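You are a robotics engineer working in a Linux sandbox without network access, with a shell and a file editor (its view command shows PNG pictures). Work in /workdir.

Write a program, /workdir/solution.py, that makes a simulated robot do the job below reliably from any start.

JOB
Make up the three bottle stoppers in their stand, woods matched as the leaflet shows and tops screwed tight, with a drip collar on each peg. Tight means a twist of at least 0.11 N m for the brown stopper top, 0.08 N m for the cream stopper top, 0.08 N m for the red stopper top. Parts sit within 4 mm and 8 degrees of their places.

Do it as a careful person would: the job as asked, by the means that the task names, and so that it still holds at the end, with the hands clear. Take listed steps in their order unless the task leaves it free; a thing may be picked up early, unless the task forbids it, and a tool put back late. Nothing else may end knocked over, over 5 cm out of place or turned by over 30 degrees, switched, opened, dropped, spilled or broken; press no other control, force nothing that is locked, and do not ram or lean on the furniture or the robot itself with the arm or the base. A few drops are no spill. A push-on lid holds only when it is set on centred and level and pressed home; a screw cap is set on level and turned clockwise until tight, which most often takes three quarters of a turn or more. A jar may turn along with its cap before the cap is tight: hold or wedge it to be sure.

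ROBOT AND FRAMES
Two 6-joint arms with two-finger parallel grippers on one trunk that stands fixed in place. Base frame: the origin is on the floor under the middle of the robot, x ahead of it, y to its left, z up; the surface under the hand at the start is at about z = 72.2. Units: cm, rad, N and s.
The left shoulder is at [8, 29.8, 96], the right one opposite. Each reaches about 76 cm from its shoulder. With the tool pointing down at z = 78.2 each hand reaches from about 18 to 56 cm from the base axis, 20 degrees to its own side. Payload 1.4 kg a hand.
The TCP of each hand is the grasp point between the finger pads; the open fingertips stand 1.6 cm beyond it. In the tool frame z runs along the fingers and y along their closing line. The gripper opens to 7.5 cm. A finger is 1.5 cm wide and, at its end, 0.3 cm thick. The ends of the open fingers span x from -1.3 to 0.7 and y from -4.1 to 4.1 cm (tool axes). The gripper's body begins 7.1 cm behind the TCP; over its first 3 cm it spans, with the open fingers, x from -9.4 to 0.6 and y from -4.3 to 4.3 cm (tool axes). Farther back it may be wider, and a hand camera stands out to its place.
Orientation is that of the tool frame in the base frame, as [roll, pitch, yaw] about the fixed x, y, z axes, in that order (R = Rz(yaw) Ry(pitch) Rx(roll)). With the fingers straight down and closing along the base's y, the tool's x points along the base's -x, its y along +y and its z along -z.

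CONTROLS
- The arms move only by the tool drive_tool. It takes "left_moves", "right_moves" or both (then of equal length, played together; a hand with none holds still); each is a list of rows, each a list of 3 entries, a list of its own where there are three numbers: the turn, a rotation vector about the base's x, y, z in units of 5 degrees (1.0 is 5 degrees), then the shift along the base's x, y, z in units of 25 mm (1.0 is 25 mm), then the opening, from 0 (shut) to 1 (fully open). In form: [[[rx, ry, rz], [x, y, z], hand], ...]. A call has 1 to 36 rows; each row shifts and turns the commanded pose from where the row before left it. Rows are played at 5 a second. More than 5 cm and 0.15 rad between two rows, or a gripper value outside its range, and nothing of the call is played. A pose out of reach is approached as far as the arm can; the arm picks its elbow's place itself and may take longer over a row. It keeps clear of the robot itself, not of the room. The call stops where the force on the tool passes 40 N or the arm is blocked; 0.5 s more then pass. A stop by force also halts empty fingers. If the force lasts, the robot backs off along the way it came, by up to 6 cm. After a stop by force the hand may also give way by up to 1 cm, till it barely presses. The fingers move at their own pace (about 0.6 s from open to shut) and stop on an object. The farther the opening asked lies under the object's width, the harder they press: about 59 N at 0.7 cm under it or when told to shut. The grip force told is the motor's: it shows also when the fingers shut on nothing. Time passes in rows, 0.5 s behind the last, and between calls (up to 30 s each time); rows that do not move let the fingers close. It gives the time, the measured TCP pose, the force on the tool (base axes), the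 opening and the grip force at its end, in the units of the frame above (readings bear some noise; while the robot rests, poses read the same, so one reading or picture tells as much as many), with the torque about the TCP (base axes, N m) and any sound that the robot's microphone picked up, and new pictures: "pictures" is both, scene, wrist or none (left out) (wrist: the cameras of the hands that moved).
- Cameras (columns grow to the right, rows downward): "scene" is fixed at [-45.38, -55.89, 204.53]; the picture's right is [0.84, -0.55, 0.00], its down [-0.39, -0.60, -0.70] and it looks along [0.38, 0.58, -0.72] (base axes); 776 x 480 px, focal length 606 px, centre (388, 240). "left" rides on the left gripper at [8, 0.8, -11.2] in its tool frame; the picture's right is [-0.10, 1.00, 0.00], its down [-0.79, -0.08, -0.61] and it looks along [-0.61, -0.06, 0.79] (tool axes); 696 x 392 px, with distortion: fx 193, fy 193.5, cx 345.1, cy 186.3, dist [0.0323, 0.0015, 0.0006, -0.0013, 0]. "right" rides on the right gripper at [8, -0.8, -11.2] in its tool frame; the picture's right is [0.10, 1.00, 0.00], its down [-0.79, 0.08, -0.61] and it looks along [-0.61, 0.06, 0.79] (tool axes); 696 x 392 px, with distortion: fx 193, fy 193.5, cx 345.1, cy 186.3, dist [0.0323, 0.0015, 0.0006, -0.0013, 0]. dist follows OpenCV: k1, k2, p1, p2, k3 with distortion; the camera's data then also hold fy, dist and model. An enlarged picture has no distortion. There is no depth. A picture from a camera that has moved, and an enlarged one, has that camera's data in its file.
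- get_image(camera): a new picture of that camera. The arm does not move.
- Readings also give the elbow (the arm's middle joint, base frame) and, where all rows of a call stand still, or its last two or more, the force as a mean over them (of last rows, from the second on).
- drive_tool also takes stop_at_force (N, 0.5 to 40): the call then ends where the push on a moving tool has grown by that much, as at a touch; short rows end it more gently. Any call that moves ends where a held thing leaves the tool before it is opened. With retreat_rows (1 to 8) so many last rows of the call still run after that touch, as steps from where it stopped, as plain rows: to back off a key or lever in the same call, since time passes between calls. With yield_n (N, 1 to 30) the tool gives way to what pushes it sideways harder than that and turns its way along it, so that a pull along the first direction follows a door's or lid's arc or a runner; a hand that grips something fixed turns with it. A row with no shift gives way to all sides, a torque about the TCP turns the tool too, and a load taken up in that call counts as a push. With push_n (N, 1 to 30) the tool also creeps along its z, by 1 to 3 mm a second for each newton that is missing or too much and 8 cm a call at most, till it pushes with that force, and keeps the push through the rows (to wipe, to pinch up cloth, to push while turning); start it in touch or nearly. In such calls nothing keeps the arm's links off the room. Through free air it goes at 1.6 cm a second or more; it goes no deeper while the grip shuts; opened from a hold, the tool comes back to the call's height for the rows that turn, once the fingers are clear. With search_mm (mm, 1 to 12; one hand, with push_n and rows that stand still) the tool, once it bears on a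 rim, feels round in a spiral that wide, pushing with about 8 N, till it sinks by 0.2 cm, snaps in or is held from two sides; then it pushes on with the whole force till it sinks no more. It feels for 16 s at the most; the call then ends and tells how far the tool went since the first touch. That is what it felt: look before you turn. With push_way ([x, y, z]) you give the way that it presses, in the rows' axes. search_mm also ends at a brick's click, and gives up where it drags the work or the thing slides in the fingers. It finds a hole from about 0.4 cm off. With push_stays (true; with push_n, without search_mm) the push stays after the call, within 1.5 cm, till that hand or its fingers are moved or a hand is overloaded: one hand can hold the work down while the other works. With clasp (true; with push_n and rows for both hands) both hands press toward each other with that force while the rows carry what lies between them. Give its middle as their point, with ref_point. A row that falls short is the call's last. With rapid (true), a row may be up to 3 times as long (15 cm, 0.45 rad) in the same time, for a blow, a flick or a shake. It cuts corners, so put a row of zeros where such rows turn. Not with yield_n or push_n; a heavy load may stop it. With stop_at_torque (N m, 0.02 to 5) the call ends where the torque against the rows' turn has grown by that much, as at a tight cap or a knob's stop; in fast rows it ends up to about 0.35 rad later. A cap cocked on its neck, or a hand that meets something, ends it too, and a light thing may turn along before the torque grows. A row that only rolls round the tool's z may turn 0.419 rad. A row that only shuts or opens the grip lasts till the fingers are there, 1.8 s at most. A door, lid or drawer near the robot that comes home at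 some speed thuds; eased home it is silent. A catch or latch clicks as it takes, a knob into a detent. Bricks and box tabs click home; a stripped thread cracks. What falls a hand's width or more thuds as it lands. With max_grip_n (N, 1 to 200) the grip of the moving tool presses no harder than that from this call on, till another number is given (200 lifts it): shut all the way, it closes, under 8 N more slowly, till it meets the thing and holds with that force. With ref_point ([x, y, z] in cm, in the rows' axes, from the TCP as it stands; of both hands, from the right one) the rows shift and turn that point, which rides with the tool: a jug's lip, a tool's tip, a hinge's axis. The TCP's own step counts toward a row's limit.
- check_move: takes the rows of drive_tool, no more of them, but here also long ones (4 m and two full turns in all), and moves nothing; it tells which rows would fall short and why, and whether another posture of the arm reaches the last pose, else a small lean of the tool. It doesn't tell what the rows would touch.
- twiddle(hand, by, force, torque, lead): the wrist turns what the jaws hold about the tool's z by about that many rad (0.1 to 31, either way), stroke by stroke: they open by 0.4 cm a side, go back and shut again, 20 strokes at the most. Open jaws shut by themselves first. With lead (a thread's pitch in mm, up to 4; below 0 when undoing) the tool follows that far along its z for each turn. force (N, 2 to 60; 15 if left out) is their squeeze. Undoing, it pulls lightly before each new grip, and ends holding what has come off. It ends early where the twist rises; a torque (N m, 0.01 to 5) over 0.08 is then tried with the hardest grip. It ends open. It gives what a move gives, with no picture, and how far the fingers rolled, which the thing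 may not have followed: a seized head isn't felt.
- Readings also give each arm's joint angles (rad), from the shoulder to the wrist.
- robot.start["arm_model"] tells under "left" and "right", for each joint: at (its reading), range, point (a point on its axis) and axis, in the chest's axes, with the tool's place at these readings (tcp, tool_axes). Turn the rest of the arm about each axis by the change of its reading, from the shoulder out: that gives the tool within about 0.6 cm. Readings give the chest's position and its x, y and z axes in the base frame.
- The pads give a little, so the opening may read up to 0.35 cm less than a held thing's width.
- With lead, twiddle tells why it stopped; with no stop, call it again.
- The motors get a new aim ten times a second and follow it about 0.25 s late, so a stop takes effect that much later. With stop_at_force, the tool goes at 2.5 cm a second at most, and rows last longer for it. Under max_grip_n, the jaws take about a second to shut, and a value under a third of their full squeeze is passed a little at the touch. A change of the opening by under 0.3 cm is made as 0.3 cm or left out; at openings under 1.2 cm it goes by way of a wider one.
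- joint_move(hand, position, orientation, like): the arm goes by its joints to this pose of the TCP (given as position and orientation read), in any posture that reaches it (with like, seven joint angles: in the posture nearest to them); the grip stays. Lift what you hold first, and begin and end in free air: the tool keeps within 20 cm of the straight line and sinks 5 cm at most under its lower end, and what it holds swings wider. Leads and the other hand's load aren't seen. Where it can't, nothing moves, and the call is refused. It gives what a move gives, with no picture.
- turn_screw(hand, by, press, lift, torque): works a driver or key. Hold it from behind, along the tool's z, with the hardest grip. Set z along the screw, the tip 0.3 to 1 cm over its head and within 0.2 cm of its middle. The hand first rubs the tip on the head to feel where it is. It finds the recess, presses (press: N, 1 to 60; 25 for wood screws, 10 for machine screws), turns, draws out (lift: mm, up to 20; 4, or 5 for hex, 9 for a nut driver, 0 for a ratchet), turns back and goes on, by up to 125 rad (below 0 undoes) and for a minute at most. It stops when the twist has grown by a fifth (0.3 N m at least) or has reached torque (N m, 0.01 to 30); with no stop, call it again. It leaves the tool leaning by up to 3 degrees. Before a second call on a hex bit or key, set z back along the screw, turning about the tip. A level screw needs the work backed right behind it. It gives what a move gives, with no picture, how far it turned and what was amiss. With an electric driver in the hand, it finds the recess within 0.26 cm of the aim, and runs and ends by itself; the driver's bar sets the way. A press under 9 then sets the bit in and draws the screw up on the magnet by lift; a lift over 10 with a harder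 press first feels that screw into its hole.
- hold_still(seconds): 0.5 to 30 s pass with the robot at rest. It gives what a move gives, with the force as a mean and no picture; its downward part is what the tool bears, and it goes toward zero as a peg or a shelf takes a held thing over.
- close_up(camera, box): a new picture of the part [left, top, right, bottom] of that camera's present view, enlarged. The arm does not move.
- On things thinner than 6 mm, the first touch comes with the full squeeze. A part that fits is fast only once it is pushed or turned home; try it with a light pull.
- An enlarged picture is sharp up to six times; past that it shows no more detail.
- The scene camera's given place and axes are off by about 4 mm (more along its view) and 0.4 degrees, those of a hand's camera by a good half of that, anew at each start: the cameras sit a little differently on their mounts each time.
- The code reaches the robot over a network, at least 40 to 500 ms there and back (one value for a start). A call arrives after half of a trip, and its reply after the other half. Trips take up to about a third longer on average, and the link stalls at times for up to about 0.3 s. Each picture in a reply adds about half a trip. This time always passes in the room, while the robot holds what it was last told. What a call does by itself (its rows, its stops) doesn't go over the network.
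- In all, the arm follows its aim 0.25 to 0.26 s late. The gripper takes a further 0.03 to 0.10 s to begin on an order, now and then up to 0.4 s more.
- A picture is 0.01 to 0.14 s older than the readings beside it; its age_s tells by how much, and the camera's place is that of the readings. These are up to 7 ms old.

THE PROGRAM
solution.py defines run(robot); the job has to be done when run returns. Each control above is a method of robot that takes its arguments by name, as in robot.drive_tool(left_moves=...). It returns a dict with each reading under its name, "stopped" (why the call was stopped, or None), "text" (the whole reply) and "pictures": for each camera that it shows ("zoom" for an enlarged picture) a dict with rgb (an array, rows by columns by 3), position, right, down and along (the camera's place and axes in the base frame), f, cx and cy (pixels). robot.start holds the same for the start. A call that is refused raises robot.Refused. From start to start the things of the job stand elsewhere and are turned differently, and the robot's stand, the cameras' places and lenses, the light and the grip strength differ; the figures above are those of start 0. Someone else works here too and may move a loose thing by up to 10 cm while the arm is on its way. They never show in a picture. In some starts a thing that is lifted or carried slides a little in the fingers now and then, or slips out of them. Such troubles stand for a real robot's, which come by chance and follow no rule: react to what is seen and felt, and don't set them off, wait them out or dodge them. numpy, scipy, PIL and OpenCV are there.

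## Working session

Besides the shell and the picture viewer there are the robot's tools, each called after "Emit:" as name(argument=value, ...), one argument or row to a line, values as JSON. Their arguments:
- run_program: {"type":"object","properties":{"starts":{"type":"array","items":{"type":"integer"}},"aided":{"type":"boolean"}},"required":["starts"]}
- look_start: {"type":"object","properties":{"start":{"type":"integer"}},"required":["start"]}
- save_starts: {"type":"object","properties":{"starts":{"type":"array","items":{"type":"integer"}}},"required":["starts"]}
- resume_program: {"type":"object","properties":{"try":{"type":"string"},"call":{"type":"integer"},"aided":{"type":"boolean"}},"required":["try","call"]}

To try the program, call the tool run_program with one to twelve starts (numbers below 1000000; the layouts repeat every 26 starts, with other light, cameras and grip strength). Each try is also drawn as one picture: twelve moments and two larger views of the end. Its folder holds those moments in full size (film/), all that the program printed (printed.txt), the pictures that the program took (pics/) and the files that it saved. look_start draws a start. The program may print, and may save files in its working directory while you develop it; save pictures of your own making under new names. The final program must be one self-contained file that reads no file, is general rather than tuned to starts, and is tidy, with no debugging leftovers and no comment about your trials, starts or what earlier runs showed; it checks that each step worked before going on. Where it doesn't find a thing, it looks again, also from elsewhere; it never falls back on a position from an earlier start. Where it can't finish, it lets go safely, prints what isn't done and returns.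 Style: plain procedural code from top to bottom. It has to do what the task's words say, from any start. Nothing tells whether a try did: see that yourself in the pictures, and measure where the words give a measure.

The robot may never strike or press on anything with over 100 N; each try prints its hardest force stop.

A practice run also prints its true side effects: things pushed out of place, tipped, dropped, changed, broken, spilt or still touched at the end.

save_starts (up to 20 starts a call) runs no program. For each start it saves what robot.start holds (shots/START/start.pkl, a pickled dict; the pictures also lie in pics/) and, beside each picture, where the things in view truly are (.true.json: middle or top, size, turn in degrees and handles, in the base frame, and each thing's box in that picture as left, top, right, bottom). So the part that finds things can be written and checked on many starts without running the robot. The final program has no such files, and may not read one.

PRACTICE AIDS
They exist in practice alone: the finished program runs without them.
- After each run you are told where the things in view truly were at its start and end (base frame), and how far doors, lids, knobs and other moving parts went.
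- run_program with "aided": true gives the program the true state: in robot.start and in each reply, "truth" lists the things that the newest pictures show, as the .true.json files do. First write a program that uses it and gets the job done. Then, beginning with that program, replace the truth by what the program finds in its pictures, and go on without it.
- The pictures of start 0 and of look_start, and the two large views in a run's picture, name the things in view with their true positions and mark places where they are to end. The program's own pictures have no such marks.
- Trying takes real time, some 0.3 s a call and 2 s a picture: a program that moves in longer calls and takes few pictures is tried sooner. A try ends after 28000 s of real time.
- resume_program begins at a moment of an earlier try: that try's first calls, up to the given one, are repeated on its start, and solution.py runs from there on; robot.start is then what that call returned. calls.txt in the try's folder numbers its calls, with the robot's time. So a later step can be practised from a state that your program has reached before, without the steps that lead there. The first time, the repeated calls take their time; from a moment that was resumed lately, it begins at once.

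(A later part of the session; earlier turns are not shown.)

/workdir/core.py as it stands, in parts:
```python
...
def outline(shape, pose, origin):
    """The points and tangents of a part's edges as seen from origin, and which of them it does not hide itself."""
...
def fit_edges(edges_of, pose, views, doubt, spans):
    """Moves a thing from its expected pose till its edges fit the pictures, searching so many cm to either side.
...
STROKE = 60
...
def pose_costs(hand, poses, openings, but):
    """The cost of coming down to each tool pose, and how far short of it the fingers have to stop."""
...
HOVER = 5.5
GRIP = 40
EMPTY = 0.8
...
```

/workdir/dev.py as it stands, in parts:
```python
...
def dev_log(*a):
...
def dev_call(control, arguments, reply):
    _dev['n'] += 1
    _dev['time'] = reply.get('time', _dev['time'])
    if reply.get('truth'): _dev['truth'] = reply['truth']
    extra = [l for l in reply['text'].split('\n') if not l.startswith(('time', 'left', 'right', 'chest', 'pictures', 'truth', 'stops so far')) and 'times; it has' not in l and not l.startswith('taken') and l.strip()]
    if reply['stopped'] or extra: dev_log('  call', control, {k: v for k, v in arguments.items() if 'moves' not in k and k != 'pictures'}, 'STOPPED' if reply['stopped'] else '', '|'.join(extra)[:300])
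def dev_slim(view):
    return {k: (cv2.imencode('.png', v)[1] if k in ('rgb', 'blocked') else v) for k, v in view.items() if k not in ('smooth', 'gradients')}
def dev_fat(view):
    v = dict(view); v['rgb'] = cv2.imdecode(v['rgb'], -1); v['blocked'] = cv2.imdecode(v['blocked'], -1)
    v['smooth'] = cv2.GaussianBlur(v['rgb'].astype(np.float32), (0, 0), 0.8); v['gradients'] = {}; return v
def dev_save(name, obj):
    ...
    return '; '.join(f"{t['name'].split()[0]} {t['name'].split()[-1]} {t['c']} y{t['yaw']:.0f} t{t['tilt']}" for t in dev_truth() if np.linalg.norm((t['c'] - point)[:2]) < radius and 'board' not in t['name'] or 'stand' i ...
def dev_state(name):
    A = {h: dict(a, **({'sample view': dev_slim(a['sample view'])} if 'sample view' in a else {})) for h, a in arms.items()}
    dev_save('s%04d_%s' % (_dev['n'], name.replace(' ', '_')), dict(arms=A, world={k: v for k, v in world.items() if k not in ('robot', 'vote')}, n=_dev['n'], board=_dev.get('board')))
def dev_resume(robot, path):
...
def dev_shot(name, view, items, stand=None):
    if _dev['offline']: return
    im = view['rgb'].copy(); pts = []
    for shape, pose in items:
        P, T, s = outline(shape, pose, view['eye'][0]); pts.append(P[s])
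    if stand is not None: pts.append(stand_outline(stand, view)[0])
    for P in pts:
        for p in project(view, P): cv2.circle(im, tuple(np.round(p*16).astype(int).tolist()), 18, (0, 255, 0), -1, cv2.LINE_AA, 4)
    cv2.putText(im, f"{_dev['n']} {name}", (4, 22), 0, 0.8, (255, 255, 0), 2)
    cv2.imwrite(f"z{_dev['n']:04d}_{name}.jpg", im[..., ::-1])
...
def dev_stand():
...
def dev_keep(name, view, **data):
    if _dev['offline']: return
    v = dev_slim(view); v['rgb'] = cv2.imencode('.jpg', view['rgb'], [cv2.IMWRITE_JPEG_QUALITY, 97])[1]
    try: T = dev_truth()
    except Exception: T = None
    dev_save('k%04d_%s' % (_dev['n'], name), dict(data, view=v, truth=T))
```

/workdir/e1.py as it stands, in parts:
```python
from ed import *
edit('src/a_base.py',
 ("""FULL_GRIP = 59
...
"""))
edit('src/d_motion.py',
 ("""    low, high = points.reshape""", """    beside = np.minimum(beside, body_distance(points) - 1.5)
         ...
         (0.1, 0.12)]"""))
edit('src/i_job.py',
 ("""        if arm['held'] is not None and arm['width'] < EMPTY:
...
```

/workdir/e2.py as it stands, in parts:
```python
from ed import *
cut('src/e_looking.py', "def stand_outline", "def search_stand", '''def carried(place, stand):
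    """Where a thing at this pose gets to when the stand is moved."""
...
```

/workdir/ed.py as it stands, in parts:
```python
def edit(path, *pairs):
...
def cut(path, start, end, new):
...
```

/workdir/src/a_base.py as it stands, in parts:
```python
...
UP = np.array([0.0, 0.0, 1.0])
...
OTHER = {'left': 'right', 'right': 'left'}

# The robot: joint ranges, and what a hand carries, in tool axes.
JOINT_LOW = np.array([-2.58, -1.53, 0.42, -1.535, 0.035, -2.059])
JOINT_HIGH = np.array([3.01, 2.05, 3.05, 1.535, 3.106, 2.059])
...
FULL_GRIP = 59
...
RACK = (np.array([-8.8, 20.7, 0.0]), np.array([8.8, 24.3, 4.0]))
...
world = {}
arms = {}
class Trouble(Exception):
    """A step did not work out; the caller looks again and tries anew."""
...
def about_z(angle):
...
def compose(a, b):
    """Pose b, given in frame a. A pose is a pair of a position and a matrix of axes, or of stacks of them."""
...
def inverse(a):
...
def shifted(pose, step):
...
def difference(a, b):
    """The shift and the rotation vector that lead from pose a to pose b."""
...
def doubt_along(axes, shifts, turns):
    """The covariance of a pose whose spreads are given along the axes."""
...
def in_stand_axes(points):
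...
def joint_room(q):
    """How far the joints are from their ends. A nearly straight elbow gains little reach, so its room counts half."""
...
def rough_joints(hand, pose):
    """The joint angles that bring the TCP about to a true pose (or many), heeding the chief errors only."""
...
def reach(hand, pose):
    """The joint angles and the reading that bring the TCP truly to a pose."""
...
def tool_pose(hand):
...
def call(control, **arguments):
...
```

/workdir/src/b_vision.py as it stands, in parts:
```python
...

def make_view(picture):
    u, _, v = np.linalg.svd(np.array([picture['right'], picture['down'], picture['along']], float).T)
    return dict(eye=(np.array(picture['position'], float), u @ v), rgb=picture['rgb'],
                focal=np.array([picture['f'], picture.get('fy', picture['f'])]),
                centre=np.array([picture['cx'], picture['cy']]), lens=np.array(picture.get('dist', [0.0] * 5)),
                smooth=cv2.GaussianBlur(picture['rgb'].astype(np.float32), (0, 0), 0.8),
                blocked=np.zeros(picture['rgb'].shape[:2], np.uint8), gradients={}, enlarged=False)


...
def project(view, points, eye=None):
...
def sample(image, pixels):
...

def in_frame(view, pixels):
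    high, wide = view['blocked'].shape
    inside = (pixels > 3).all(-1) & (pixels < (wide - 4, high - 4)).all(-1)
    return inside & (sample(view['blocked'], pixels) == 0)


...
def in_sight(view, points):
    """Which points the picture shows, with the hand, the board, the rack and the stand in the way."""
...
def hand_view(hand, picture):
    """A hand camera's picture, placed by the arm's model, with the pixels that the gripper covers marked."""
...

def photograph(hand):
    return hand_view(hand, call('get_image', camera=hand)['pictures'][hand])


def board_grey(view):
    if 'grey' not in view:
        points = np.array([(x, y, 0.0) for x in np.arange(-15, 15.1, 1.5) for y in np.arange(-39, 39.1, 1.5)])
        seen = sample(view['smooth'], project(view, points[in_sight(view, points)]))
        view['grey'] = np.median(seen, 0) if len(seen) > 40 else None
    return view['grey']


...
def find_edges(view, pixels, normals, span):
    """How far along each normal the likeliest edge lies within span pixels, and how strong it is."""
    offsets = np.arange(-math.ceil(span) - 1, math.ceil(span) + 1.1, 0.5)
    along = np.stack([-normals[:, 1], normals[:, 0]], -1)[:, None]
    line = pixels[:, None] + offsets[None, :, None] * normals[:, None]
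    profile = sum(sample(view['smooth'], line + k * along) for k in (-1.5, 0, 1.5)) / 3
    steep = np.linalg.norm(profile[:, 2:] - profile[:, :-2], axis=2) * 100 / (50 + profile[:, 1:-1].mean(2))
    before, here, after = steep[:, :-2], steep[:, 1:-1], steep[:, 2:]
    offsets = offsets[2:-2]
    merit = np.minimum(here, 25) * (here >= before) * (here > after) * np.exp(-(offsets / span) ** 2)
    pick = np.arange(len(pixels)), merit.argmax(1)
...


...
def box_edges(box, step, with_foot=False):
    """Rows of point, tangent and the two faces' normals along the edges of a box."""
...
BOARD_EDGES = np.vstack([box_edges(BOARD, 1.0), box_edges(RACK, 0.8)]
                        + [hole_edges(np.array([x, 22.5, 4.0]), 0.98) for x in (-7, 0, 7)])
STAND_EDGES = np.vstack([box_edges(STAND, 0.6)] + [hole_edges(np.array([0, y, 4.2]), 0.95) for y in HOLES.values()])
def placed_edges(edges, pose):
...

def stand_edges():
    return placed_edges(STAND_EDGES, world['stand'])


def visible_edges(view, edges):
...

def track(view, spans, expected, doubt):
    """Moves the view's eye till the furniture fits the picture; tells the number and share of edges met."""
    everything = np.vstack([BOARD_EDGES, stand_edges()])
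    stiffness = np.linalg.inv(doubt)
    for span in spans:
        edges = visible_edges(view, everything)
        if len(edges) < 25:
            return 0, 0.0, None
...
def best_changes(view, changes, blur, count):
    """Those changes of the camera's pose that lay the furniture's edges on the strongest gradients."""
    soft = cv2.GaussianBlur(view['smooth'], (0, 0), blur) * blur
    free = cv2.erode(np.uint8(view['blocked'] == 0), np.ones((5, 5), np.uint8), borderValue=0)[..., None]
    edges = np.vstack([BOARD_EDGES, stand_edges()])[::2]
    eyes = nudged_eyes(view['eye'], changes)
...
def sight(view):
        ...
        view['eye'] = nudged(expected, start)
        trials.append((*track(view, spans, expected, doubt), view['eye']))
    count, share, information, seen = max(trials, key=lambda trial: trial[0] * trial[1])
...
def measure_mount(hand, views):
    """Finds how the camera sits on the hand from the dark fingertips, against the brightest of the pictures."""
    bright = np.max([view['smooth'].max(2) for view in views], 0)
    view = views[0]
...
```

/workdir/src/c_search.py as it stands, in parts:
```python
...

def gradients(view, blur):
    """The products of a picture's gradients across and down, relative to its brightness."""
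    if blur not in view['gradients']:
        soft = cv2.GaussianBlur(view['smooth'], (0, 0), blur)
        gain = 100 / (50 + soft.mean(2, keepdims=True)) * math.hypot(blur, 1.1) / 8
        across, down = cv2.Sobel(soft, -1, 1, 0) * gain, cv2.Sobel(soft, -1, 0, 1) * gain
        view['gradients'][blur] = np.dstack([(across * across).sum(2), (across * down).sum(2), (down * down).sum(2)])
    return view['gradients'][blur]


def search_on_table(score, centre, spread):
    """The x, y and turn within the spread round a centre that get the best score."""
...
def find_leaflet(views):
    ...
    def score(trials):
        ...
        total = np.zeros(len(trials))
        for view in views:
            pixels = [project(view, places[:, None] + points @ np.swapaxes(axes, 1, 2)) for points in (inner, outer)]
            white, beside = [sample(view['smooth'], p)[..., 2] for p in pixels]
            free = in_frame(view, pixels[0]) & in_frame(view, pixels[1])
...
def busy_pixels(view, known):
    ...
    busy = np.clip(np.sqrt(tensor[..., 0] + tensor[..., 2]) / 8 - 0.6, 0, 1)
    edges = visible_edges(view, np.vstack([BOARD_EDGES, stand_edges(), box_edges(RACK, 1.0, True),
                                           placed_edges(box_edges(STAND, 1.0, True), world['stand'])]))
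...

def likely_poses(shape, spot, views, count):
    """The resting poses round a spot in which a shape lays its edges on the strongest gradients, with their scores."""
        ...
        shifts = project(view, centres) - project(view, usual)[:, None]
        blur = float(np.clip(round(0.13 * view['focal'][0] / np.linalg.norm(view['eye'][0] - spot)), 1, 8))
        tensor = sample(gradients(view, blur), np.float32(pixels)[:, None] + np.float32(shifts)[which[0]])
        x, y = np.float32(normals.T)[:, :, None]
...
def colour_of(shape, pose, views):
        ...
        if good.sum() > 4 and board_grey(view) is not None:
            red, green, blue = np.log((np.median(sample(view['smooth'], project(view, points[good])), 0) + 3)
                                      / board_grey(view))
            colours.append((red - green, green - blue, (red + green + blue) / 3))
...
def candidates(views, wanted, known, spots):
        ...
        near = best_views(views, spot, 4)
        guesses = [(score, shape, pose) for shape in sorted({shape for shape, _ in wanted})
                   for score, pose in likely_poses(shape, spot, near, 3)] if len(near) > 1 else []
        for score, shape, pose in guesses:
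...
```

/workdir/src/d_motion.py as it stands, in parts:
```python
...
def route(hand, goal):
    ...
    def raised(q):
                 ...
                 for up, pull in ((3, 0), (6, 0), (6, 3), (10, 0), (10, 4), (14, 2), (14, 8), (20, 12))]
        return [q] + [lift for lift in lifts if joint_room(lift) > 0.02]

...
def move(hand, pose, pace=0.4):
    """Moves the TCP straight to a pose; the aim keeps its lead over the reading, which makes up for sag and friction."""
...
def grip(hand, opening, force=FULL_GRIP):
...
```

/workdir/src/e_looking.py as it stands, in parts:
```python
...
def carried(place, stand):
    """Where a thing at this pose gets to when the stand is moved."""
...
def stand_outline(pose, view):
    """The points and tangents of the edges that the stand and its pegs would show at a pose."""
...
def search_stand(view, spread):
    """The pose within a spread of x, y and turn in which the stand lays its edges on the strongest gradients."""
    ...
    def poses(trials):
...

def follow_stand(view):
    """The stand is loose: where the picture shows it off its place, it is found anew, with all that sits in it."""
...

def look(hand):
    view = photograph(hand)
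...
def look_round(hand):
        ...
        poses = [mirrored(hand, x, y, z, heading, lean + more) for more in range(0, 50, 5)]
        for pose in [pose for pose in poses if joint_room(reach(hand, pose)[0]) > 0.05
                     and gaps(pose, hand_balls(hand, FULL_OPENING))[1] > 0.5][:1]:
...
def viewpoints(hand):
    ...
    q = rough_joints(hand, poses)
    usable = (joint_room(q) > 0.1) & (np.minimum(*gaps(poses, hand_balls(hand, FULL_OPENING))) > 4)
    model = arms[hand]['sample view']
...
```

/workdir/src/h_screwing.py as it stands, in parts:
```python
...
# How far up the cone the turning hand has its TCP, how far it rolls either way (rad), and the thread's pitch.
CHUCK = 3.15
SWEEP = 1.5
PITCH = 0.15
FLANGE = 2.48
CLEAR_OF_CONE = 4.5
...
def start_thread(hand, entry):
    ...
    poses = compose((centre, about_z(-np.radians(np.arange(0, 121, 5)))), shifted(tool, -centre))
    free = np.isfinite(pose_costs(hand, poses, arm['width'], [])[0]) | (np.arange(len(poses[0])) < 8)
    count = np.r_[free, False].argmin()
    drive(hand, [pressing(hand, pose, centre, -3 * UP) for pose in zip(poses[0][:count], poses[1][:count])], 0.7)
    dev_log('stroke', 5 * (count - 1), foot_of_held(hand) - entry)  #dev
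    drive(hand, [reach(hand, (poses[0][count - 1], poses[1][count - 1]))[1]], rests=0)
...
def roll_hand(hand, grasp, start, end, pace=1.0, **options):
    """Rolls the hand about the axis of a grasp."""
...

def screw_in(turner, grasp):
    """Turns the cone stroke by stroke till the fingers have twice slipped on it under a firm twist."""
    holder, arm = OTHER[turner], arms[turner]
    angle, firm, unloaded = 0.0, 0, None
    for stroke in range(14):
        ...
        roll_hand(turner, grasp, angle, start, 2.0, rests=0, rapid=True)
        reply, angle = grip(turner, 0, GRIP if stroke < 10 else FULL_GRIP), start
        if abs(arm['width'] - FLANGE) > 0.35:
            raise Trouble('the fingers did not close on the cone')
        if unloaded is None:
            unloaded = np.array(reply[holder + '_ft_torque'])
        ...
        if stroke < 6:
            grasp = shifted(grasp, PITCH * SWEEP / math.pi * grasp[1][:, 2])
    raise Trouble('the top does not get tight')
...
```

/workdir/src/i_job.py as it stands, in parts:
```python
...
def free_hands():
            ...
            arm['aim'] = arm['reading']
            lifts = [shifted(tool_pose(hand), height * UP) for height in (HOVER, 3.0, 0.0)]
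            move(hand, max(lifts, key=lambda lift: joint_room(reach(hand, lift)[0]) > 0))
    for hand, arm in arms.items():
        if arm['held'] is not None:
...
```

```bash
cd /workdir && cat > /tmp/e.py <<'EOF'
from ed import *
edit('src/b_vision.py',
 ("""def make_view(picture):
    u, _, v = np.linalg.svd(np.array([picture['right'], picture['down'], picture['along']], float).T)
    return dict(eye=(np.array(picture['position'], float), u @ v), rgb=picture['rgb'],
                focal=np.array([picture['f'], picture.get('fy', picture['f'])]),
                centre=np.array([picture['cx'], picture['cy']]), lens=np.array(picture.get('dist', [0.0] * 5)),
                smooth=cv2.GaussianBlur(picture['rgb'].astype(np.float32), (0, 0), 0.8),
                blocked=np.zeros(picture['rgb'].shape[:2], np.uint8), gradients={}, enlarged=False)
""",
"""# Smoothed pictures are kept as whole numbers, with so many steps to a grey level.
SHADES = np.float32(64)


def make_view(picture):
    u, _, v = np.linalg.svd(np.array([picture['right'], picture['down'], picture['along']], float).T)
    return dict(eye=(np.array(picture['position'], float), u @ v),
                jpg=cv2.imencode('.jpg', picture['rgb'], [cv2.IMWRITE_JPEG_QUALITY, 97])[1],  #dev
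                focal=np.array([picture['f'], picture.get('fy', picture['f'])]),
                centre=np.array([picture['cx'], picture['cy']]), lens=np.array(picture.get('dist', [0.0] * 5)),
                smooth=np.uint16(cv2.GaussianBlur(picture['rgb'] * SHADES, (0, 0), 0.8)),
                blocked=np.zeros(picture['rgb'].shape[:2], np.uint8), enlarged=False)


def softened(view, blur):
    return cv2.GaussianBlur(view['smooth'] / SHADES, (0, 0), blur)
"""),
 ("""def in_frame(view, pixels):""", """def colours_at(view, pixels):
    return sample(view['smooth'], pixels) / SHADES


def in_frame(view, pixels):"""),
 ("seen = sample(view['smooth'], project(view, points[in_sight(view, points)]))", "seen = colours_at(view, project(view, points[in_sight(view, points)]))"),
 ("profile = sum(sample(view['smooth'], line + k * along) for k in (-1.5, 0, 1.5)) / 3", "profile = sum(colours_at(view, line + k * along) for k in (-1.5, 0, 1.5)) / 3"),
 ("soft = cv2.GaussianBlur(view['smooth'], (0, 0), blur) * blur", "soft = softened(view, blur) * blur"),
 ("bright = np.max([view['smooth'].max(2) for view in views], 0)", "bright = np.max([view['smooth'].max(2) for view in views], 0) / SHADES"),
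 ("""def photograph(hand):
    return hand_view(hand, call('get_image', camera=hand)['pictures'][hand])
""", """def photograph(hand):
    \"\"\"A picture that is taken once the arm has come to rest.\"\"\"
    for _ in range(5):
        before = arms[hand]['reading']
        picture = call('get_image', camera=hand)['pictures'][hand]
        if np.linalg.norm(difference(before, arms[hand]['reading']) * (1, 1, 1, 20, 20, 20)) < 0.08:
            break
        dev_log('  drift', difference(before, arms[hand]['reading']) * (1, 1, 1, 20, 20, 20), 'q3', arms[hand]['q'][2])  #dev
        call('hold_still', seconds=1.0)
    return hand_view(hand, picture)
"""),
 ("""def track(view, spans, expected, doubt):
    \"\"\"Moves the view's eye till the furniture fits the picture; tells the number and share of edges met.\"\"\"
    everything = np.vstack([BOARD_EDGES, stand_edges()])
    stiffness = np.linalg.inv(doubt)
    for span in spans:
        edges = visible_edges(view, everything)
""", """def track(view, furniture, spans, expected, doubt):
    \"\"\"Moves the view's eye till the furniture's edges fit the picture; tells the number and share of those met.\"\"\"
    stiffness = np.linalg.inv(doubt)
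    for span in spans:
        edges = visible_edges(view, furniture)
"""),
 ("""def stand_edges():
    return placed_edges(STAND_EDGES, world['stand'])
""", """def furniture_edges():
    return np.vstack([BOARD_EDGES, placed_edges(STAND_EDGES, world['stand'])])
"""),
 ("edges = np.vstack([BOARD_EDGES, stand_edges()])[::2]", "edges = furniture_edges()[::2]"),
 ("trials.append((*track(view, spans, expected, doubt), view['eye']))", "trials.append((*track(view, furniture_edges(), spans, expected, doubt), view['eye']))"),
)
cut('src/c_search.py', "def gradients(view, blur):", "def search_on_table", '''def gradients(view, blur):
    """The products of a picture's gradients across and down, relative to its brightness."""
    soft = softened(view, blur)
    gain = 100 / (50 + soft.mean(2, keepdims=True)) * math.hypot(blur, 1.1) / 8
    across, down = cv2.Sobel(soft, -1, 1, 0) * gain, cv2.Sobel(soft, -1, 0, 1) * gain
    return np.dstack([(across * across).sum(2), (across * down).sum(2), (down * down).sum(2)])


''')
edit('src/c_search.py',
 ("[sample(view['smooth'], p)[..., 2] for p in pixels]", "[colours_at(view, p)[..., 2] for p in pixels]"),
 ("np.vstack([BOARD_EDGES, stand_edges(), box_edges(RACK, 1.0, True),", "np.vstack([furniture_edges(), box_edges(RACK, 1.0, True),"),
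 ("def likely_poses(shape, spot, views, count):", "def likely_poses(shape, spot, views, tensors, count):"),
 ("""    for view in views:
        points, tangents, shown = outline(shape, (usual - half, axes), view['eye'][0])""", """    for view, whole in zip(views, tensors):
        points, tangents, shown = outline(shape, (usual - half, axes), view['eye'][0])"""),
 ("""        blur = float(np.clip(round(0.13 * view['focal'][0] / np.linalg.norm(view['eye'][0] - spot)), 1, 8))
        tensor = sample(gradients(view, blur), np.float32""", """        tensor = sample(whole, np.float32"""),
 ("""            red, green, blue = np.log((np.median(sample(view['smooth'], project(view, points[good])), 0) + 3)
                                      / board_grey(view))""", """            colour = np.median(colours_at(view, project(view, points[good])), 0)
            red, green, blue = np.log((colour + 3) / board_grey(view))"""),
 ("""        guesses = [(score, shape, pose) for shape in sorted({shape for shape, _ in wanted})
                   for score, pose in likely_poses(shape, spot, near, 3)] if len(near) > 1 else []""",
  """        if len(near) < 2:
            continue
        blurs = [round(0.13 * view['focal'][0] / np.linalg.norm(view['eye'][0] - spot)) for view in near]
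        tensors = [gradients(view, min(max(blur, 1), 8)) for view, blur in zip(near, blurs)]
        guesses = [(score, shape, pose) for shape in sorted({shape for shape, _ in wanted})
                   for score, pose in likely_poses(shape, spot, near, tensors, 3)]"""),
)
edit('src/a_base.py', ("JOINT_LOW = np.array([-2.58, -1.53, 0.42,", "JOINT_LOW = np.array([-2.58, -1.53, 0.48,"),
 ("# The robot: joint ranges, and what a hand carries, in tool axes.", "# The robot's joint ranges. The elbow stays short of straight, where the reckoned force is not to be trusted."))
edit('src/d_motion.py', ("if joint_room(lift) > 0.02]", "if joint_room(lift) > 0.06]"))
edit('src/e_looking.py',
 ("if joint_room(reach(hand, pose)[0]) > 0.05", "if joint_room(reach(hand, pose)[0]) > 0.08"),
 ("usable = (joint_room(q) > 0.1)", "usable = (joint_room(q) > 0.12)"))
cut('src/e_looking.py', "def follow_stand(view):", "def look(hand):", '''def stand_shift(view, pose):
    """How far the stand's edges in the picture are from their old places, on average, if it stands at a pose."""
    shown = stand_outline(pose, view)[0]
    return np.linalg.norm(in_stand_axes(shown) - (shown - pose[0]) @ pose[1], axis=1).mean()


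def follow_stand(view):
    """The stand is loose: where the picture shows it off its place on the board, it is found anew, with all in it."""
    old = world['stand']
    if len(stand_outline(old, view)[0]) < 45 or np.linalg.norm(view['eye'][0] - old[0]) > 32:
        return
    doubt = doubt_along(np.eye(3), (0.2, 0.2, 0.08), (0.003, 0.003, 0.02))
    for spread in (None, (2, 2, 0.15), (11, 11, 0.4)):
        start = search_stand(view, spread) if spread else old
        pose, share, count = fit_edges(stand_outline, start, [view], doubt, (0.4, 0.3, 0.2, 0.15, 0.15))
        dev_log('  follow', spread, share, count, difference(old, pose) * [1, 1, 1, 57, 57, 57]) if spread or share < 0.55 else None  #dev
        if share > 0.55 and count >= 40:
            break
    else:
        return
    if stand_shift(view, pose) < 0.45:
        return
    by_board = dict(view)
    track(by_board, BOARD_EDGES, (8, 5, 3, 2), view['eye'], doubt_along(np.eye(3), (0.3,) * 3, (0.012,) * 3))
    dev_log('  by board', stand_shift(view, pose), stand_shift(by_board, compose(by_board['eye'], compose(inverse(view['eye']), pose))))  #dev
    if stand_shift(by_board, compose(by_board['eye'], compose(inverse(view['eye']), pose))) < 0.45:
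        return
    new = pose[0] * (1, 1, 0), about_z(math.atan2(pose[1][1, 0], pose[1][0, 0]))
    dev_log('STAND', new[0], math.degrees(math.atan2(new[1][1, 0], new[1][0, 0])), share, count, dev_stand())  #dev
    for part in world['parts']:
        if part['pose'] is not None:
            part['pose'] = carried(part['pose'], new)
    world['stand'] = new


''')
edit('src/h_screwing.py',
 ("CHUCK = 3.15", "CHUCK = 3.05"),
 ("""    free = np.isfinite(pose_costs(hand, poses, arm['width'], [])[0]) | (np.arange(len(poses[0])) < 8)
    count = np.r_[free, False].argmin()
""", """    free = np.isfinite(pose_costs(hand, poses, arm['width'], [])[0])
    free[STROKE // 5:] &= joint_room(rough_joints(hand, poses))[STROKE // 5:] > 0.1
    count = max(np.r_[free, False].argmin(), 8)
"""),
 ("""def screw_in(turner, grasp):""", '''def take_flange(turner, grasp, angle, force):
    """Shuts the fingers on the cone's flange, anew where they meet the ring or the taper; tells the grasp and the reply."""
    for _ in range(4):
        reply, width = grip(turner, 0, force), arms[turner]['width']
        if abs(width - FLANGE) < 0.35:
            return grasp, reply
        dev_log('  FLANGE?', width, (tool_pose(turner)[0] - grasp[0]) @ tool_pose(turner)[1])  #dev
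        if not EMPTY < width < CLEAR_OF_CONE - 0.5:
            break
        grip(turner, CLEAR_OF_CONE)
        grasp = shifted(grasp, math.copysign(0.35, FLANGE - width) * grasp[1][:, 2])
        roll_hand(turner, grasp, angle, angle, 0.4, rests=0)
    raise Trouble('the fingers did not close on the cone')


def screw_in(turner, grasp):'''),
 ("""        reply, angle = grip(turner, 0, GRIP if stroke < 10 else FULL_GRIP), start
        if abs(arm['width'] - FLANGE) > 0.35:
            raise Trouble('the fingers did not close on the cone')
""", """        if stroke == 0:
            grasp = shifted(grasp, (grasp[0] - tool_pose(turner)[0]) @ axis * axis)
            roll_hand(turner, grasp, start, start, 0.4, rests=0)
        (grasp, reply), angle = take_flange(turner, grasp, start, GRIP if stroke < 10 else FULL_GRIP), start
"""),
 ("    holder, arm = OTHER[turner], arms[turner]\n    angle, firm", "    holder, arm, axis = OTHER[turner], arms[turner], grasp[1][:, 2]\n    angle, firm"),
 ("grasp = shifted(grasp, PITCH * SWEEP / math.pi * grasp[1][:, 2])", "grasp = shifted(grasp, PITCH * SWEEP / math.pi * axis)"),
)
edit('src/i_job.py', ("""            lifts = [shifted(tool_pose(hand), height * UP) for height in (HOVER, 3.0, 0.0)]
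            move(hand, max(lifts, key=lambda lift: joint_room(reach(hand, lift)[0]) > 0))
""", """            lifts = [shifted(tool_pose(hand), height * UP) for height in (HOVER, 4.0, 2.5)]
            move(hand, max(lifts, key=lambda lift: min(joint_room(reach(hand, lift)[0]), 0.02)))
"""))
edit('dev.py',
 ("""    return {k: (cv2.imencode('.png', v)[1] if k in ('rgb', 'blocked') else v) for k, v in view.items() if k not in ('smooth', 'gradients')}""",
  """    return {k: (cv2.imencode('.png', v)[1] if k == 'blocked' else v) for k, v in view.items() if k not in ('smooth', 'gradients', 'rgb')}"""),
 ("""    v = dict(view); v['rgb'] = cv2.imdecode(v['rgb'], -1); v['blocked'] = cv2.imdecode(v['blocked'], -1)
    v['smooth'] = cv2.GaussianBlur(v['rgb'].astype(np.float32), (0, 0), 0.8); v['gradients'] = {}; return v""",
  """    v = dict(view); v['jpg'] = v.get('jpg', v.get('rgb')); v['rgb'] = cv2.imdecode(v['jpg'], -1); v['blocked'] = cv2.imdecode(v['blocked'], -1)
    v['smooth'] = np.uint16(cv2.GaussianBlur(v['rgb'] * SHADES, (0, 0), 0.8)); return v"""),
 ("im = view['rgb'].copy(); pts = []", "im = cv2.imdecode(view['jpg'], -1); pts = []"),
 ("""v = dev_slim(view); v['rgb'] = cv2.imencode('.jpg', view['rgb'], [cv2.IMWRITE_JPEG_QUALITY, 97])[1]""", "v = dev_slim(view)"),
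 ("""    if reply['stopped'] or extra: dev_log(""", """    if control == 'drive_tool':
        for h in arms:
            if h + '_moves' in arguments:
                F = np.array(reply.get(h + '_ft_force', [0, 0, 0]))
                if np.linalg.norm(F) > 26 or reply['stopped']: dev_log('  force', h, F, 'q', arms[h]['q'], 'w', arms[h]['width'])
    if reply['stopped'] or extra: dev_log("""),
 ("def dev_state(name):\n", "def dev_state(name):\n    import resource; dev_log('  rss', resource.getrusage(resource.RUSAGE_SELF).ru_maxrss // 1024, 'cpu', int(_time.process_time()))\n"),
)
EOF
python /tmp/e.py && python build.py && cat t9.py | head -30; free -m
```

```text
# offline: plan the whole job on cached layouts
from core import *
from core import _dev
import pickle,glob,sys,time
from multiprocessing import Pool
describe=dev_turn
def load(st):
    dev_offline(0); _dev['quiet']=True
    d=pickle.load(open(f'lays/{st}.pkl','rb')); arms.update(d['arms'])
    world.update(parts=[dict(shape=p['shape'],wood=p['wood'],pose=p['pose'],place=None,sure=True) for p in d['parts']],leaflet=d['leaflet'])
def one(st):
    load(st); out=f"{st} B{-arms['left']['errors'][0,:2]}"; t0=time.time()
    steps=[('cone','steel',k) for k in HOLES][::-1]+[('ring',WOODS[k][0],k) for k in HOLES][::-1]+[(WOODS[k][1]+' top',WOODS[k][1],k) for k in HOLES]+[('collar','red',k) for k in PEGS]
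    for shape,wood,place in steps:
        seat=seat_pose(shape,place); P=[p for p in world['parts'] if (p['shape'],p['wood'])==(shape,wood) and p['place'] is None and p['pose'] is not None]
        if not P: out+=f' | {shape} missing'; continue
        way,part=min([(plan(p,seat),p) for p in P],key=lambda w:w[0]['cost'])
        s=f" | {wood[0]}{shape.split()[-1][:3]} {way['cost']:.1f}"; first=way['cost']
        for k in range(4):
            if not np.isfinite(way['cost']): s+=f" at {middle(shape,part['pose'])} base {in_base_frame('left',middle(shape,part['pose']))} ax{part['pose'][1][:,2]}"; break
            hand=way['hand']; hold=compose(inverse(way['pose']),part['pose'])
            if shape in REVERSIBLE and hold[1][2,2]>0: hold=reversed_pose(shape,hold)
            c,tool=best_seating(hand,part,hold,seat)
            b=best_station(hand,part,hold,way['stations'])
            d=f" {hand[0].upper()}[{describe(way['pose'])}"
            if c<=b[0] and np.isfinite(c): s+=d+f">{describe(tool)}]"; break
            if b[1] is None: s+=d+' STUCK'; break
            s+=d+f">{describe(b[2])} @{b[1][0][:2].round()}]"; part['pose']=b[1]
            if 0<angle_between(b[1][1][:,2],UP)<45: part['pose']=(b[1][0]*(1,1,0),np.eye(3))
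            way=plan(part,seat)
               total        used        free      shared  buff/cache   available
Mem:            3984         370        3562          13         285        3614
Swap:              0           0           0
```

```bash
cd /workdir && export OMP_NUM_THREADS=1 && python -c "
import numpy as np; print(np.__version__, (np.zeros(3,np.uint8)*np.float32(64)).dtype, (np.zeros(3,np.uint16)/np.float32(64)).dtype)"; ls lays | tr '\n' ' '; time python t9.py 2>&1 | grep -o "^[0-9]* B\|[a-z]* inf[^|]*\|STUCK\|[a-z]* [1-9][0-9]\.[0-9] " | tr '\n' ' '
```

```text
2.3.5 float32 float32
0.pkl 1.pkl 10.pkl 12.pkl 13.pkl 14.pkl 15.pkl 16.pkl 17.pkl 18.pkl 19.pkl 2.pkl 20.pkl 22.pkl 23.pkl 24.pkl 25.pkl 3.pkl 5.pkl 7.pkl 0 B 1 B 2 B 3 B 5 B 7 B 10 B 12 B 13 B 14 B btop 12.4  15 B 16 B 17 B 18 B 19 B 20 B ctop 12.0  22 B 23 B 24 B 25 B ctop 12.2  
real	2m29.339s
user	4m17.705s
sys	0m13.805s
```

Emit:
run_program(
  starts=[3,4,6,7,8,9,10],
  aided=true,
)

```text
start 3: the program ran to its end; ended at 1090 s after 853 calls; force stops 0; side effects: none; picture: runs/033_start3/film.png
truly, at the start (base frame, cm): steel stopper cone middle [62.4, 18.7, 73.4], turned 82.0 degrees; cream spacer ring middle [30.7, 24.7, 74.2], turned 98.0 degrees; steel stopper cone middle [53.5, 22.1, 77.3], turned -158.0 degrees; red spacer ring middle [54.6, 28.5, 74.2], turned -124.0 degrees; steel stopper cone middle [50.8, 36.6, 77.3], turned 9.0 degrees; brown spacer ring middle [29.0, 33.2, 74.2], turned 90.0 degrees; wide drip collar middle [42.9, -28.9, 74.4], turned 0.0 degrees; wide drip collar middle [54.9, -31.9, 74.4], turned -17.0 degrees; brown stopper top middle [34.5, -21.9, 75.1], turned 136.0 degrees; cream stopper top middle [34.7,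 0.0, 75.1], turned -10.0 degrees; red stopper top middle [56.8, -2.8, 75.2], turned 93.0 degrees; stopper parts board middle [42.5, -1.0, 74.8], turned -90.0 degrees; walnut stopper stand middle [48.5, -1.0, 76.7], turned -90.0 degrees
truly, at the end (base frame, cm): steel stopper cone middle [48.5, 4.8, 77.7], turned 16.0 degrees; cream spacer ring middle [48.5, 4.8, 79.8], turned 152.0 degrees; steel stopper cone middle [48.5, -1.1, 77.7], turned -170.0 degrees; red spacer ring middle [48.5, -1.0, 79.8], turned -1.0 degrees; steel stopper cone middle [48.4, -6.9, 77.7], turned 23.0 degrees; brown spacer ring middle [48.4, -6.8, 79.8], turned -137.0 degrees; wide drip collar middle [48.3, -11.9, 78.6], turned -20.0 degrees; wide drip collar middle [48.5, 9.8, 78.6], turned -102.0 degrees; brown stopper top middle [48.5, 4.8, 82.8], turned 130.0 degrees; cream stopper top middle [48.5, -1.1, 83.0], turned -169.0 degrees; red stopper top middle [48.4, -6.9, 82.4], turned 95.0 degrees
Trying again: the steel cone is not where it was.
All three stoppers are made up, and both collars are on their pegs.

start 4: the program ran to its end; ended at 1037 s after 741 calls; force stops 0; side effects: none; picture: runs/033_start4/film.png
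truly, at the start (base frame, cm): steel stopper cone middle [40.9, 37.9, 77.3], turned -173.0 degrees; cream spacer ring middle [51.9, 32.9, 74.2], turned -179.0 degrees; steel stopper cone middle [29.2, 29.8, 77.3], turned 137.0 degrees; red spacer ring middle [31.0, 20.5, 74.2], turned -167.0 degrees; steel stopper cone middle [36.9, 27.8, 77.3], turned 86.0 degrees; brown spacer ring middle [58.0, 23.6, 74.2], turned -59.0 degrees; wide drip collar middle [27.6, -20.5, 74.4], turned -160.0 degrees; wide drip collar middle [44.8, -40.2, 74.4], turned -47.0 degrees; brown stopper top middle [46.7, -19.7, 75.1], turned -94.0 degrees; cream stopper top middle [30.7, -38.6, 75.1], turned 155.0 degrees; red stopper top middle [54.9, -25.9, 75.2], turned 100.0 degrees; stopper parts board middle [42.5, -1.0, 74.8], turned -90.0 degrees; walnut stopper stand middle [48.5, -1.0, 76.7], turned -90.0 degrees
truly, at the end (base frame, cm): steel stopper cone middle [48.4, -6.8, 77.7], turned -3.0 degrees; cream spacer ring middle [48.4, 4.9, 79.8], turned 120.0 degrees; steel stopper cone middle [48.4, 4.8, 77.7], turned 113.0 degrees; red spacer ring middle [48.5, -1.0, 79.8], turned -58.0 degrees; steel stopper cone middle [48.5, -1.0, 77.7], turned 101.0 degrees; brown spacer ring middle [48.5, -6.8, 79.8], turned 40.0 degrees; wide drip collar middle [48.4, -11.9, 78.6], turned 150.0 degrees; wide drip collar middle [48.4, 10.0, 78.6], turned 54.0 degrees; brown stopper top middle [48.4, 4.8, 82.8], turned -165.0 degrees; cream stopper top middle [48.5, -1.0, 83.0], turned -125.0 degrees; red stopper top middle [48.4, -6.8, 82.4], turned 126.0 degrees
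Trying again: the cream top is not where it was.
All three stoppers are made up, and both collars are on their pegs.

start 6: the program ran to its end; ended at 1068 s after 733 calls; force stops 0; side effects: none; picture: runs/033_start6/film.png
truly, at the start (base frame, cm): steel stopper cone middle [33.1, 25.8, 77.3], turned -177.0 degrees; cream spacer ring middle [63.2, 18.3, 74.2], turned -79.0 degrees; steel stopper cone middle [55.3, 36.0, 77.3], turned -142.0 degrees; red spacer ring middle [44.4, 25.7, 74.2], turned -2.0 degrees; steel stopper cone middle [45.3, 30.5, 77.3], turned -68.0 degrees; brown spacer ring middle [53.4, 26.4, 74.2], turned -165.0 degrees; wide drip collar middle [56.6, -23.4, 74.4], turned 108.0 degrees; wide drip collar middle [35.0, -26.7, 74.4], turned 47.0 degrees; brown stopper top middle [37.3, -7.0, 75.1], turned 93.0 degrees; cream stopper top middle [34.6, -18.5, 75.1], turned -118.0 degrees; red stopper top middle [41.0, 4.3, 75.2], turned 78.0 degrees; stopper parts board middle [47.5, -1.0, 74.8], turned -90.0 degrees; walnut stopper stand middle [53.5, -1.0, 76.7], turned -90.0 degrees
truly, at the end (base frame, cm): steel stopper cone middle [53.6, 4.8, 77.7], turned 110.0 degrees; cream spacer ring middle [53.6, 4.9, 79.8], turned 138.0 degrees; steel stopper cone middle [53.6, -1.0, 77.7], turned -101.0 degrees; red spacer ring middle [53.6, -0.9, 79.8], turned 20.0 degrees; steel stopper cone middle [53.6, -6.8, 77.7], turned -126.0 degrees; brown spacer ring middle [53.6, -6.8, 79.8], turned 112.0 degrees; wide drip collar middle [53.6, -11.9, 78.6], turned 156.0 degrees; wide drip collar middle [53.6, 9.9, 78.6], turned 48.0 degrees; brown stopper top middle [53.6, 4.8, 82.8], turned -104.0 degrees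; cream stopper top middle [53.6, -1.0, 83.0], turned 179.0 degrees; red stopper top middle [53.6, -6.8, 82.4], turned -32.0 degrees
Trying again: the red collar is not where it was.
All three stoppers are made up, and both collars are on their pegs.

start 7: the program ran to its end; ended at 985 s after 788 calls; force stops 1, the hardest at 40 N; side effects: none; picture: runs/033_start7/film.png
truly, at the start (base frame, cm): steel stopper cone middle [31.4, 27.1, 77.3], turned 143.0 degrees; cream spacer ring middle [34.3, 32.5, 74.2], turned 46.0 degrees; steel stopper cone middle [56.1, 33.8, 77.3], turned 8.0 degrees; red spacer ring middle [53.0, 26.4, 74.2], turned 146.0 degrees; steel stopper cone middle [29.2, 21.4, 77.3], turned -98.0 degrees; brown spacer ring middle [51.5, 37.1, 74.2], turned 77.0 degrees; wide drip collar middle [42.6, -34.7, 74.4], turned -14.0 degrees; wide drip collar middle [37.1, -3.1, 74.4], turned -172.0 degrees; brown stopper top middle [53.1, -24.7, 75.1], turned -16.0 degrees; cream stopper top middle [27.9, -21.8, 75.1], turned -37.0 degrees; red stopper top middle [29.2, -11.9, 75.2], turned -51.0 degrees; stopper parts board middle [42.5, -1.0, 74.8], turned -90.0 degrees; walnut stopper stand middle [48.5, -1.0, 76.7], turned -90.0 degrees
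truly, at the end (base frame, cm): steel stopper cone middle [48.5, -1.1, 77.7], turned 124.0 degrees; cream spacer ring middle [48.6, 4.8, 79.8], turned -20.0 degrees; steel stopper cone middle [48.5, 4.7, 77.7], turned 36.0 degrees; red spacer ring middle [48.5, -1.0, 79.8], turned -149.0 degrees; steel stopper cone middle [48.4, -6.8, 77.7], turned -35.0 degrees; brown spacer ring middle [48.5, -6.8, 79.8], turned -46.0 degrees; wide drip collar middle [48.5, -12.0, 78.6], turned -178.0 degrees; wide drip collar middle [48.6, 9.8, 78.6], turned 29.0 degrees; brown stopper top middle [48.5, 4.7, 82.8], turned -175.0 degrees; cream stopper top middle [48.5, -1.1, 83.0], turned -158.0 degrees; red stopper top middle [48.4, -6.8, 82.4], turned -149.0 degrees
Trying again: the brown ring is not where it was.
Trying again: the left arm was stopped: stopped in row 1 (left hand): the force on the tool passed its limit at 40 N (the readings are from after the stop); the commanded pose is now the measured one.
All three stoppers are made up, and both collars are on their pegs.

start 8: the program ran to its end; ended at 941 s after 719 calls; force stops 0; side effects: none; picture: runs/033_start8/film.png
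truly, at the start (base frame, cm): steel stopper cone middle [34.5, 26.7, 77.3], turned 3.0 degrees; cream spacer ring middle [40.8, 31.3, 74.2], turned -113.0 degrees; red spacer ring middle [56.5, 32.2, 74.2], turned 112.0 degrees; steel stopper cone middle [51.3, 32.8, 77.3], turned -104.0 degrees; brown spacer ring middle [33.2, 18.7, 74.2], turned 144.0 degrees; wide drip collar middle [34.1, -20.8, 74.4], turned 75.0 degrees; wide drip collar middle [51.5, -42.6, 74.4], turned 7.0 degrees; brown stopper top middle [40.5, -4.7, 75.1], turned -130.0 degrees; cream stopper top middle [42.2, -20.4, 75.1], turned 99.0 degrees; red stopper top middle [42.1, -40.2, 75.2], turned 39.0 degrees; stopper parts board middle [47.5, -6.0, 74.8], turned -90.0 degrees; walnut stopper stand middle [53.5, -6.0, 76.7], turned -90.0 degrees
truly, at the end (base frame, cm): steel stopper cone middle [54.1, -6.4, 77.7], turned -110.0 degrees; cream spacer ring middle [54.1, -0.5, 79.8], turned -120.0 degrees; steel stopper cone middle [54.1, -0.5, 77.7], turned -164.0 degrees; red spacer ring middle [54.1, -6.3, 79.8], turned -130.0 degrees; steel stopper cone middle [54.2, -12.2, 77.7], turned -43.0 degrees; brown spacer ring middle [54.2, -12.2, 79.8], turned 13.0 degrees; wide drip collar middle [54.2, -17.2, 78.6], turned -74.0 degrees; wide drip collar middle [53.9, 4.6, 78.6], turned -40.0 degrees; brown stopper top middle [54.1, -0.5, 82.8], turned 158.0 degrees; cream stopper top middle [54.1, -6.4, 83.0], turned 120.0 degrees; red stopper top middle [54.2, -12.2, 82.4], turned 109.0 degrees; plywood offcut middle [-14.8, 60.0, 74.9], turned 3.0 degrees
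Trying again: the cream top is not where it was.
All three stoppers are made up, and both collars are on their pegs.

start 9: the program ran to its end; ended at 980 s after 658 calls; force stops 0; side effects: none; picture: runs/033_start9/film.png
truly, at the start (base frame, cm): steel stopper cone middle [35.6, 19.0, 77.3], turned -140.0 degrees; cream spacer ring middle [60.6, 30.0, 74.2], turned 152.0 degrees; steel stopper cone middle [60.4, 21.7, 77.3], turned 42.0 degrees; red spacer ring middle [51.4, 37.7, 74.2], turned 116.0 degrees; steel stopper cone middle [39.7, 35.9, 77.3], turned -35.0 degrees; brown spacer ring middle [45.9, 33.0, 74.2], turned 35.0 degrees; wide drip collar middle [39.6, -4.5, 74.4], turned -111.0 degrees; wide drip collar middle [33.4, -32.6, 74.4], turned -46.0 degrees; brown stopper top middle [58.4, -19.7, 75.1], turned 90.0 degrees; cream stopper top middle [43.7, -14.1, 75.1], turned 23.0 degrees; red stopper top middle [34.8, -12.4, 75.2], turned -11.0 degrees; stopper parts board middle [47.5, -1.0, 74.8], turned -90.0 degrees; walnut stopper stand middle [53.5, -1.0, 76.7], turned -90.0 degrees
truly, at the end (base frame, cm): steel stopper cone middle [54.1, 4.3, 77.7], turned -118.0 degrees; cream spacer ring middle [54.1, 4.4, 79.8], turned -71.0 degrees; steel stopper cone middle [54.2, -1.4, 77.7], turned 36.0 degrees; red spacer ring middle [54.2, -1.4, 79.8], turned -111.0 degrees; steel stopper cone middle [54.5, -7.2, 77.7], turned 24.0 degrees; brown spacer ring middle [54.5, -7.2, 79.8], turned -171.0 degrees; wide drip collar middle [54.6, -12.3, 78.6], turned -29.0 degrees; wide drip collar middle [53.8, 9.5, 78.6], turned -76.0 degrees; brown stopper top middle [54.1, 4.3, 82.8], turned -164.0 degrees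; cream stopper top middle [54.2, -1.4, 83.0], turned 151.0 degrees; red stopper top middle [54.5, -7.2, 82.4], turned 30.0 degrees
All three stoppers are made up, and both collars are on their pegs.

start 10: the program ran to its end; ended at 1047 s after 736 calls; force stops 0; side effects: none; picture: runs/033_start10/film.png
truly, at the start (base frame, cm): steel stopper cone middle [28.0, 20.0, 77.3], turned -74.0 degrees; cream spacer ring middle [29.4, 30.0, 74.2], turned 1.0 degrees; steel stopper cone middle [63.5, 18.2, 73.4], turned -93.0 degrees; red spacer ring middle [38.1, 32.4, 74.2], turned 146.0 degrees; steel stopper cone middle [45.4, 30.8, 77.3], turned -51.0 degrees; brown spacer ring middle [42.9, 22.9, 74.2], turned 162.0 degrees; wide drip collar middle [59.2, -23.5, 74.2], turned 34.0 degrees; wide drip collar middle [32.3, -43.6, 74.4], turned 135.0 degrees; brown stopper top middle [28.5, -10.3, 75.1], turned 44.0 degrees; cream stopper top middle [33.2, -26.4, 75.1], turned -22.0 degrees; red stopper top middle [41.6, -24.3, 75.2], turned -126.0 degrees; stopper parts board middle [42.5, -6.0, 74.8], turned -90.0 degrees; walnut stopper stand middle [48.5, -6.0, 76.7], turned -90.0 degrees
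truly, at the end (base frame, cm): steel stopper cone middle [48.5, -6.0, 77.7], turned -101.0 degrees; cream spacer ring middle [48.5, -0.1, 79.8], turned 166.0 degrees; steel stopper cone middle [48.4, -11.7, 77.7], turned -13.0 degrees; red spacer ring middle [48.4, -6.0, 79.8], turned 159.0 degrees; steel stopper cone middle [48.5, -0.2, 77.7], turned -148.0 degrees; brown spacer ring middle [48.5, -11.7, 79.8], turned 172.0 degrees; wide drip collar middle [48.5, 4.9, 78.6], turned 3.0 degrees; wide drip collar middle [48.4, -16.8, 78.6], turned 146.0 degrees; brown stopper top middle [48.5, -0.2, 82.8], turned -29.0 degrees; cream stopper top middle [48.5, -6.0, 83.0], turned 161.0 degrees; red stopper top middle [48.4, -11.7, 82.4], turned -33.0 degrees
Trying again: the left arm was stopped: stopped in row 4 (left hand): the held thing left the tool; the commanded pose is now the measured one.
The steel cone slipped out of the fingers.
Trying again: the right arm was stopped: stopped in row 4 (right hand): the held thing left the tool; the commanded pose is now the measured one.
The brown top slipped out of the fingers.
All three stoppers are made up, and both collars are on their pegs.
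```

```bash
cd /workdir; python brief.py 033 | sed 's/ L p1//g; s/ R p1//g'; for d in runs/033*; do echo $d $(grep rss $d/log.txt | tail -1) drift $(grep -c drift $d/log.txt) flange $(grep -c 'FLANGE' $d/log.txt) force $(grep -c '  force' $d/log.txt) STAND $(grep -c STAND $d/log.txt) byb $(grep -c 'by board' $d/log.txt); done
```

```text
== runs/033_start10 735 1039s | 82:r.stecon L [!!90 left arm in row 4 (left hand): held thing left tool; commanded pose is now ] | 101:m.stecon | 130:l.stecon | 157:r.stecon L(4.08) put | 201:r.brorin | 230:m.redrin | 256:l.crerin | 282:l.brotop R [!!291 right arm in row 4 (right hand): held thing left tool; commanded pose is no] | 302:m.cretop s6:0.35 p1 | 404:r.redtop s7:0.18 p1 | 510:l.brotop R(3.19) put L p2 s9:0.26 p1 | 656:l.redcol | 685:r.redcol
== runs/033_start3 852 1085s | 103:r.stecon | 130:m.stecon | 156:l.stecon L(4.01) put [!!174 steel cone is not where it was] | 308:l.stecon | 334:r.brorin L p2 | 368:m.redrin L p2 | 404:l.crerin | 430:l.brotop s7:0.32 p1 | 538:m.cretop L(3.57) p1 s7:0.39 p1 | 646:r.redtop R(2.53) p1 s7:0.38 p1 | 754:l.redcol R(3.01) put | 799:r.redcol
== runs/033_start4 740 1031s | 84:r.stecon | 110:m.stecon | 136:l.stecon | 164:r.brorin | 191:m.redrin L(3.16) p4 | 246:l.crerin | 273:l.brotop R(3.27) put s7:0.23 p1 | 399:m.cretop R(3.64) [!!403 cream top is not where it was] | 413:r.redtop s6:0.38 p1 | 515:m.cretop R(5.15) put s7:0.25 p1 | 643:l.redcol R(3.02) put | 688:r.redcol
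== runs/033_start6 732 1061s | 107:r.stecon | 136:m.stecon | 167:l.stecon | 195:r.brorin L p3 | 241:m.redrin | 267:l.crerin | 293:m.cretop s7:0.29 p1 | 401:r.redtop s7:0.34 p1 | 508:l.brotop s6:0.3 p1 | 613:l.redcol R(3.24) put L [!!636 red collar is not where it was] | 655:r.redcol | 682:l.redcol
== runs/033_start7 787 978s | 83:r.stecon | 109:m.stecon | 135:l.stecon | 165:r.brorin L [!!168 brown ring is not where it was] | 195:m.redrin | 222:l.crerin | 248:r.brorin | 276:l.brotop R(3.09) put L p2 s7:0.34 p1 | 412:m.cretop L(3.15) put s6:0.44 p1 | 534:r.redtop s7:0.39 p1 | 641:l.redcol R(3.01) put [!!687 left arm in row 1 (left hand): force on tool passed its limit at 40 N (read] put | 708:r.redcol | 735:l.redcol
== runs/033_start8 718 934s | 84:r.stecon | 116:m.stecon | 143:l.stecon | 170:m.redrin | 196:r.brorin R p2 | 231:l.crerin | 260:m.cretop R [!!264 cream top is not where it was] | 274:r.redtop s7:0.43 p1 | 381:l.brotop s7:0.39 p1 | 493:m.cretop L(3.22) put s6:0.32 p1 | 616:l.redcol R(3.31) put | 663:r.redcol
== runs/033_start9 657 972s | 80:r.stecon | 110:m.stecon | 136:l.stecon | 163:r.brorin | 189:m.redrin | 215:l.crerin | 241:l.brotop R(3.27) put s6:0.26 p1 | 363:m.cretop s7:0.23 p1 | 470:r.redtop s7:0.24 p1 | 577:r.redcol | 603:l.redcol
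runs/033_start10 [735 1039s] rss 405 cpu 120 drift 0 flange 0 force 2 STAND 0 byb 0
runs/033_start3 [852 1085s] rss 341 cpu 151 drift 0 flange 0 force 0 STAND 0 byb 0
runs/033_start4 [740 1031s] rss 342 cpu 119 drift 0 flange 0 force 0 STAND 0 byb 0
runs/033_start6 [732 1061s] rss 323 cpu 112 drift 0 flange 0 force 0 STAND 0 byb 0
runs/033_start7 [787 978s] rss 453 cpu 124 drift 0 flange 0 force 1 STAND 0 byb 0
runs/033_start8 [718 934s] rss 322 cpu 104 drift 0 flange 0 force 0 STAND 1 byb 1
runs/033_start9 [657 972s] rss 392 cpu 96 drift 0 flange 0 force 0 STAND 1 byb 1
```

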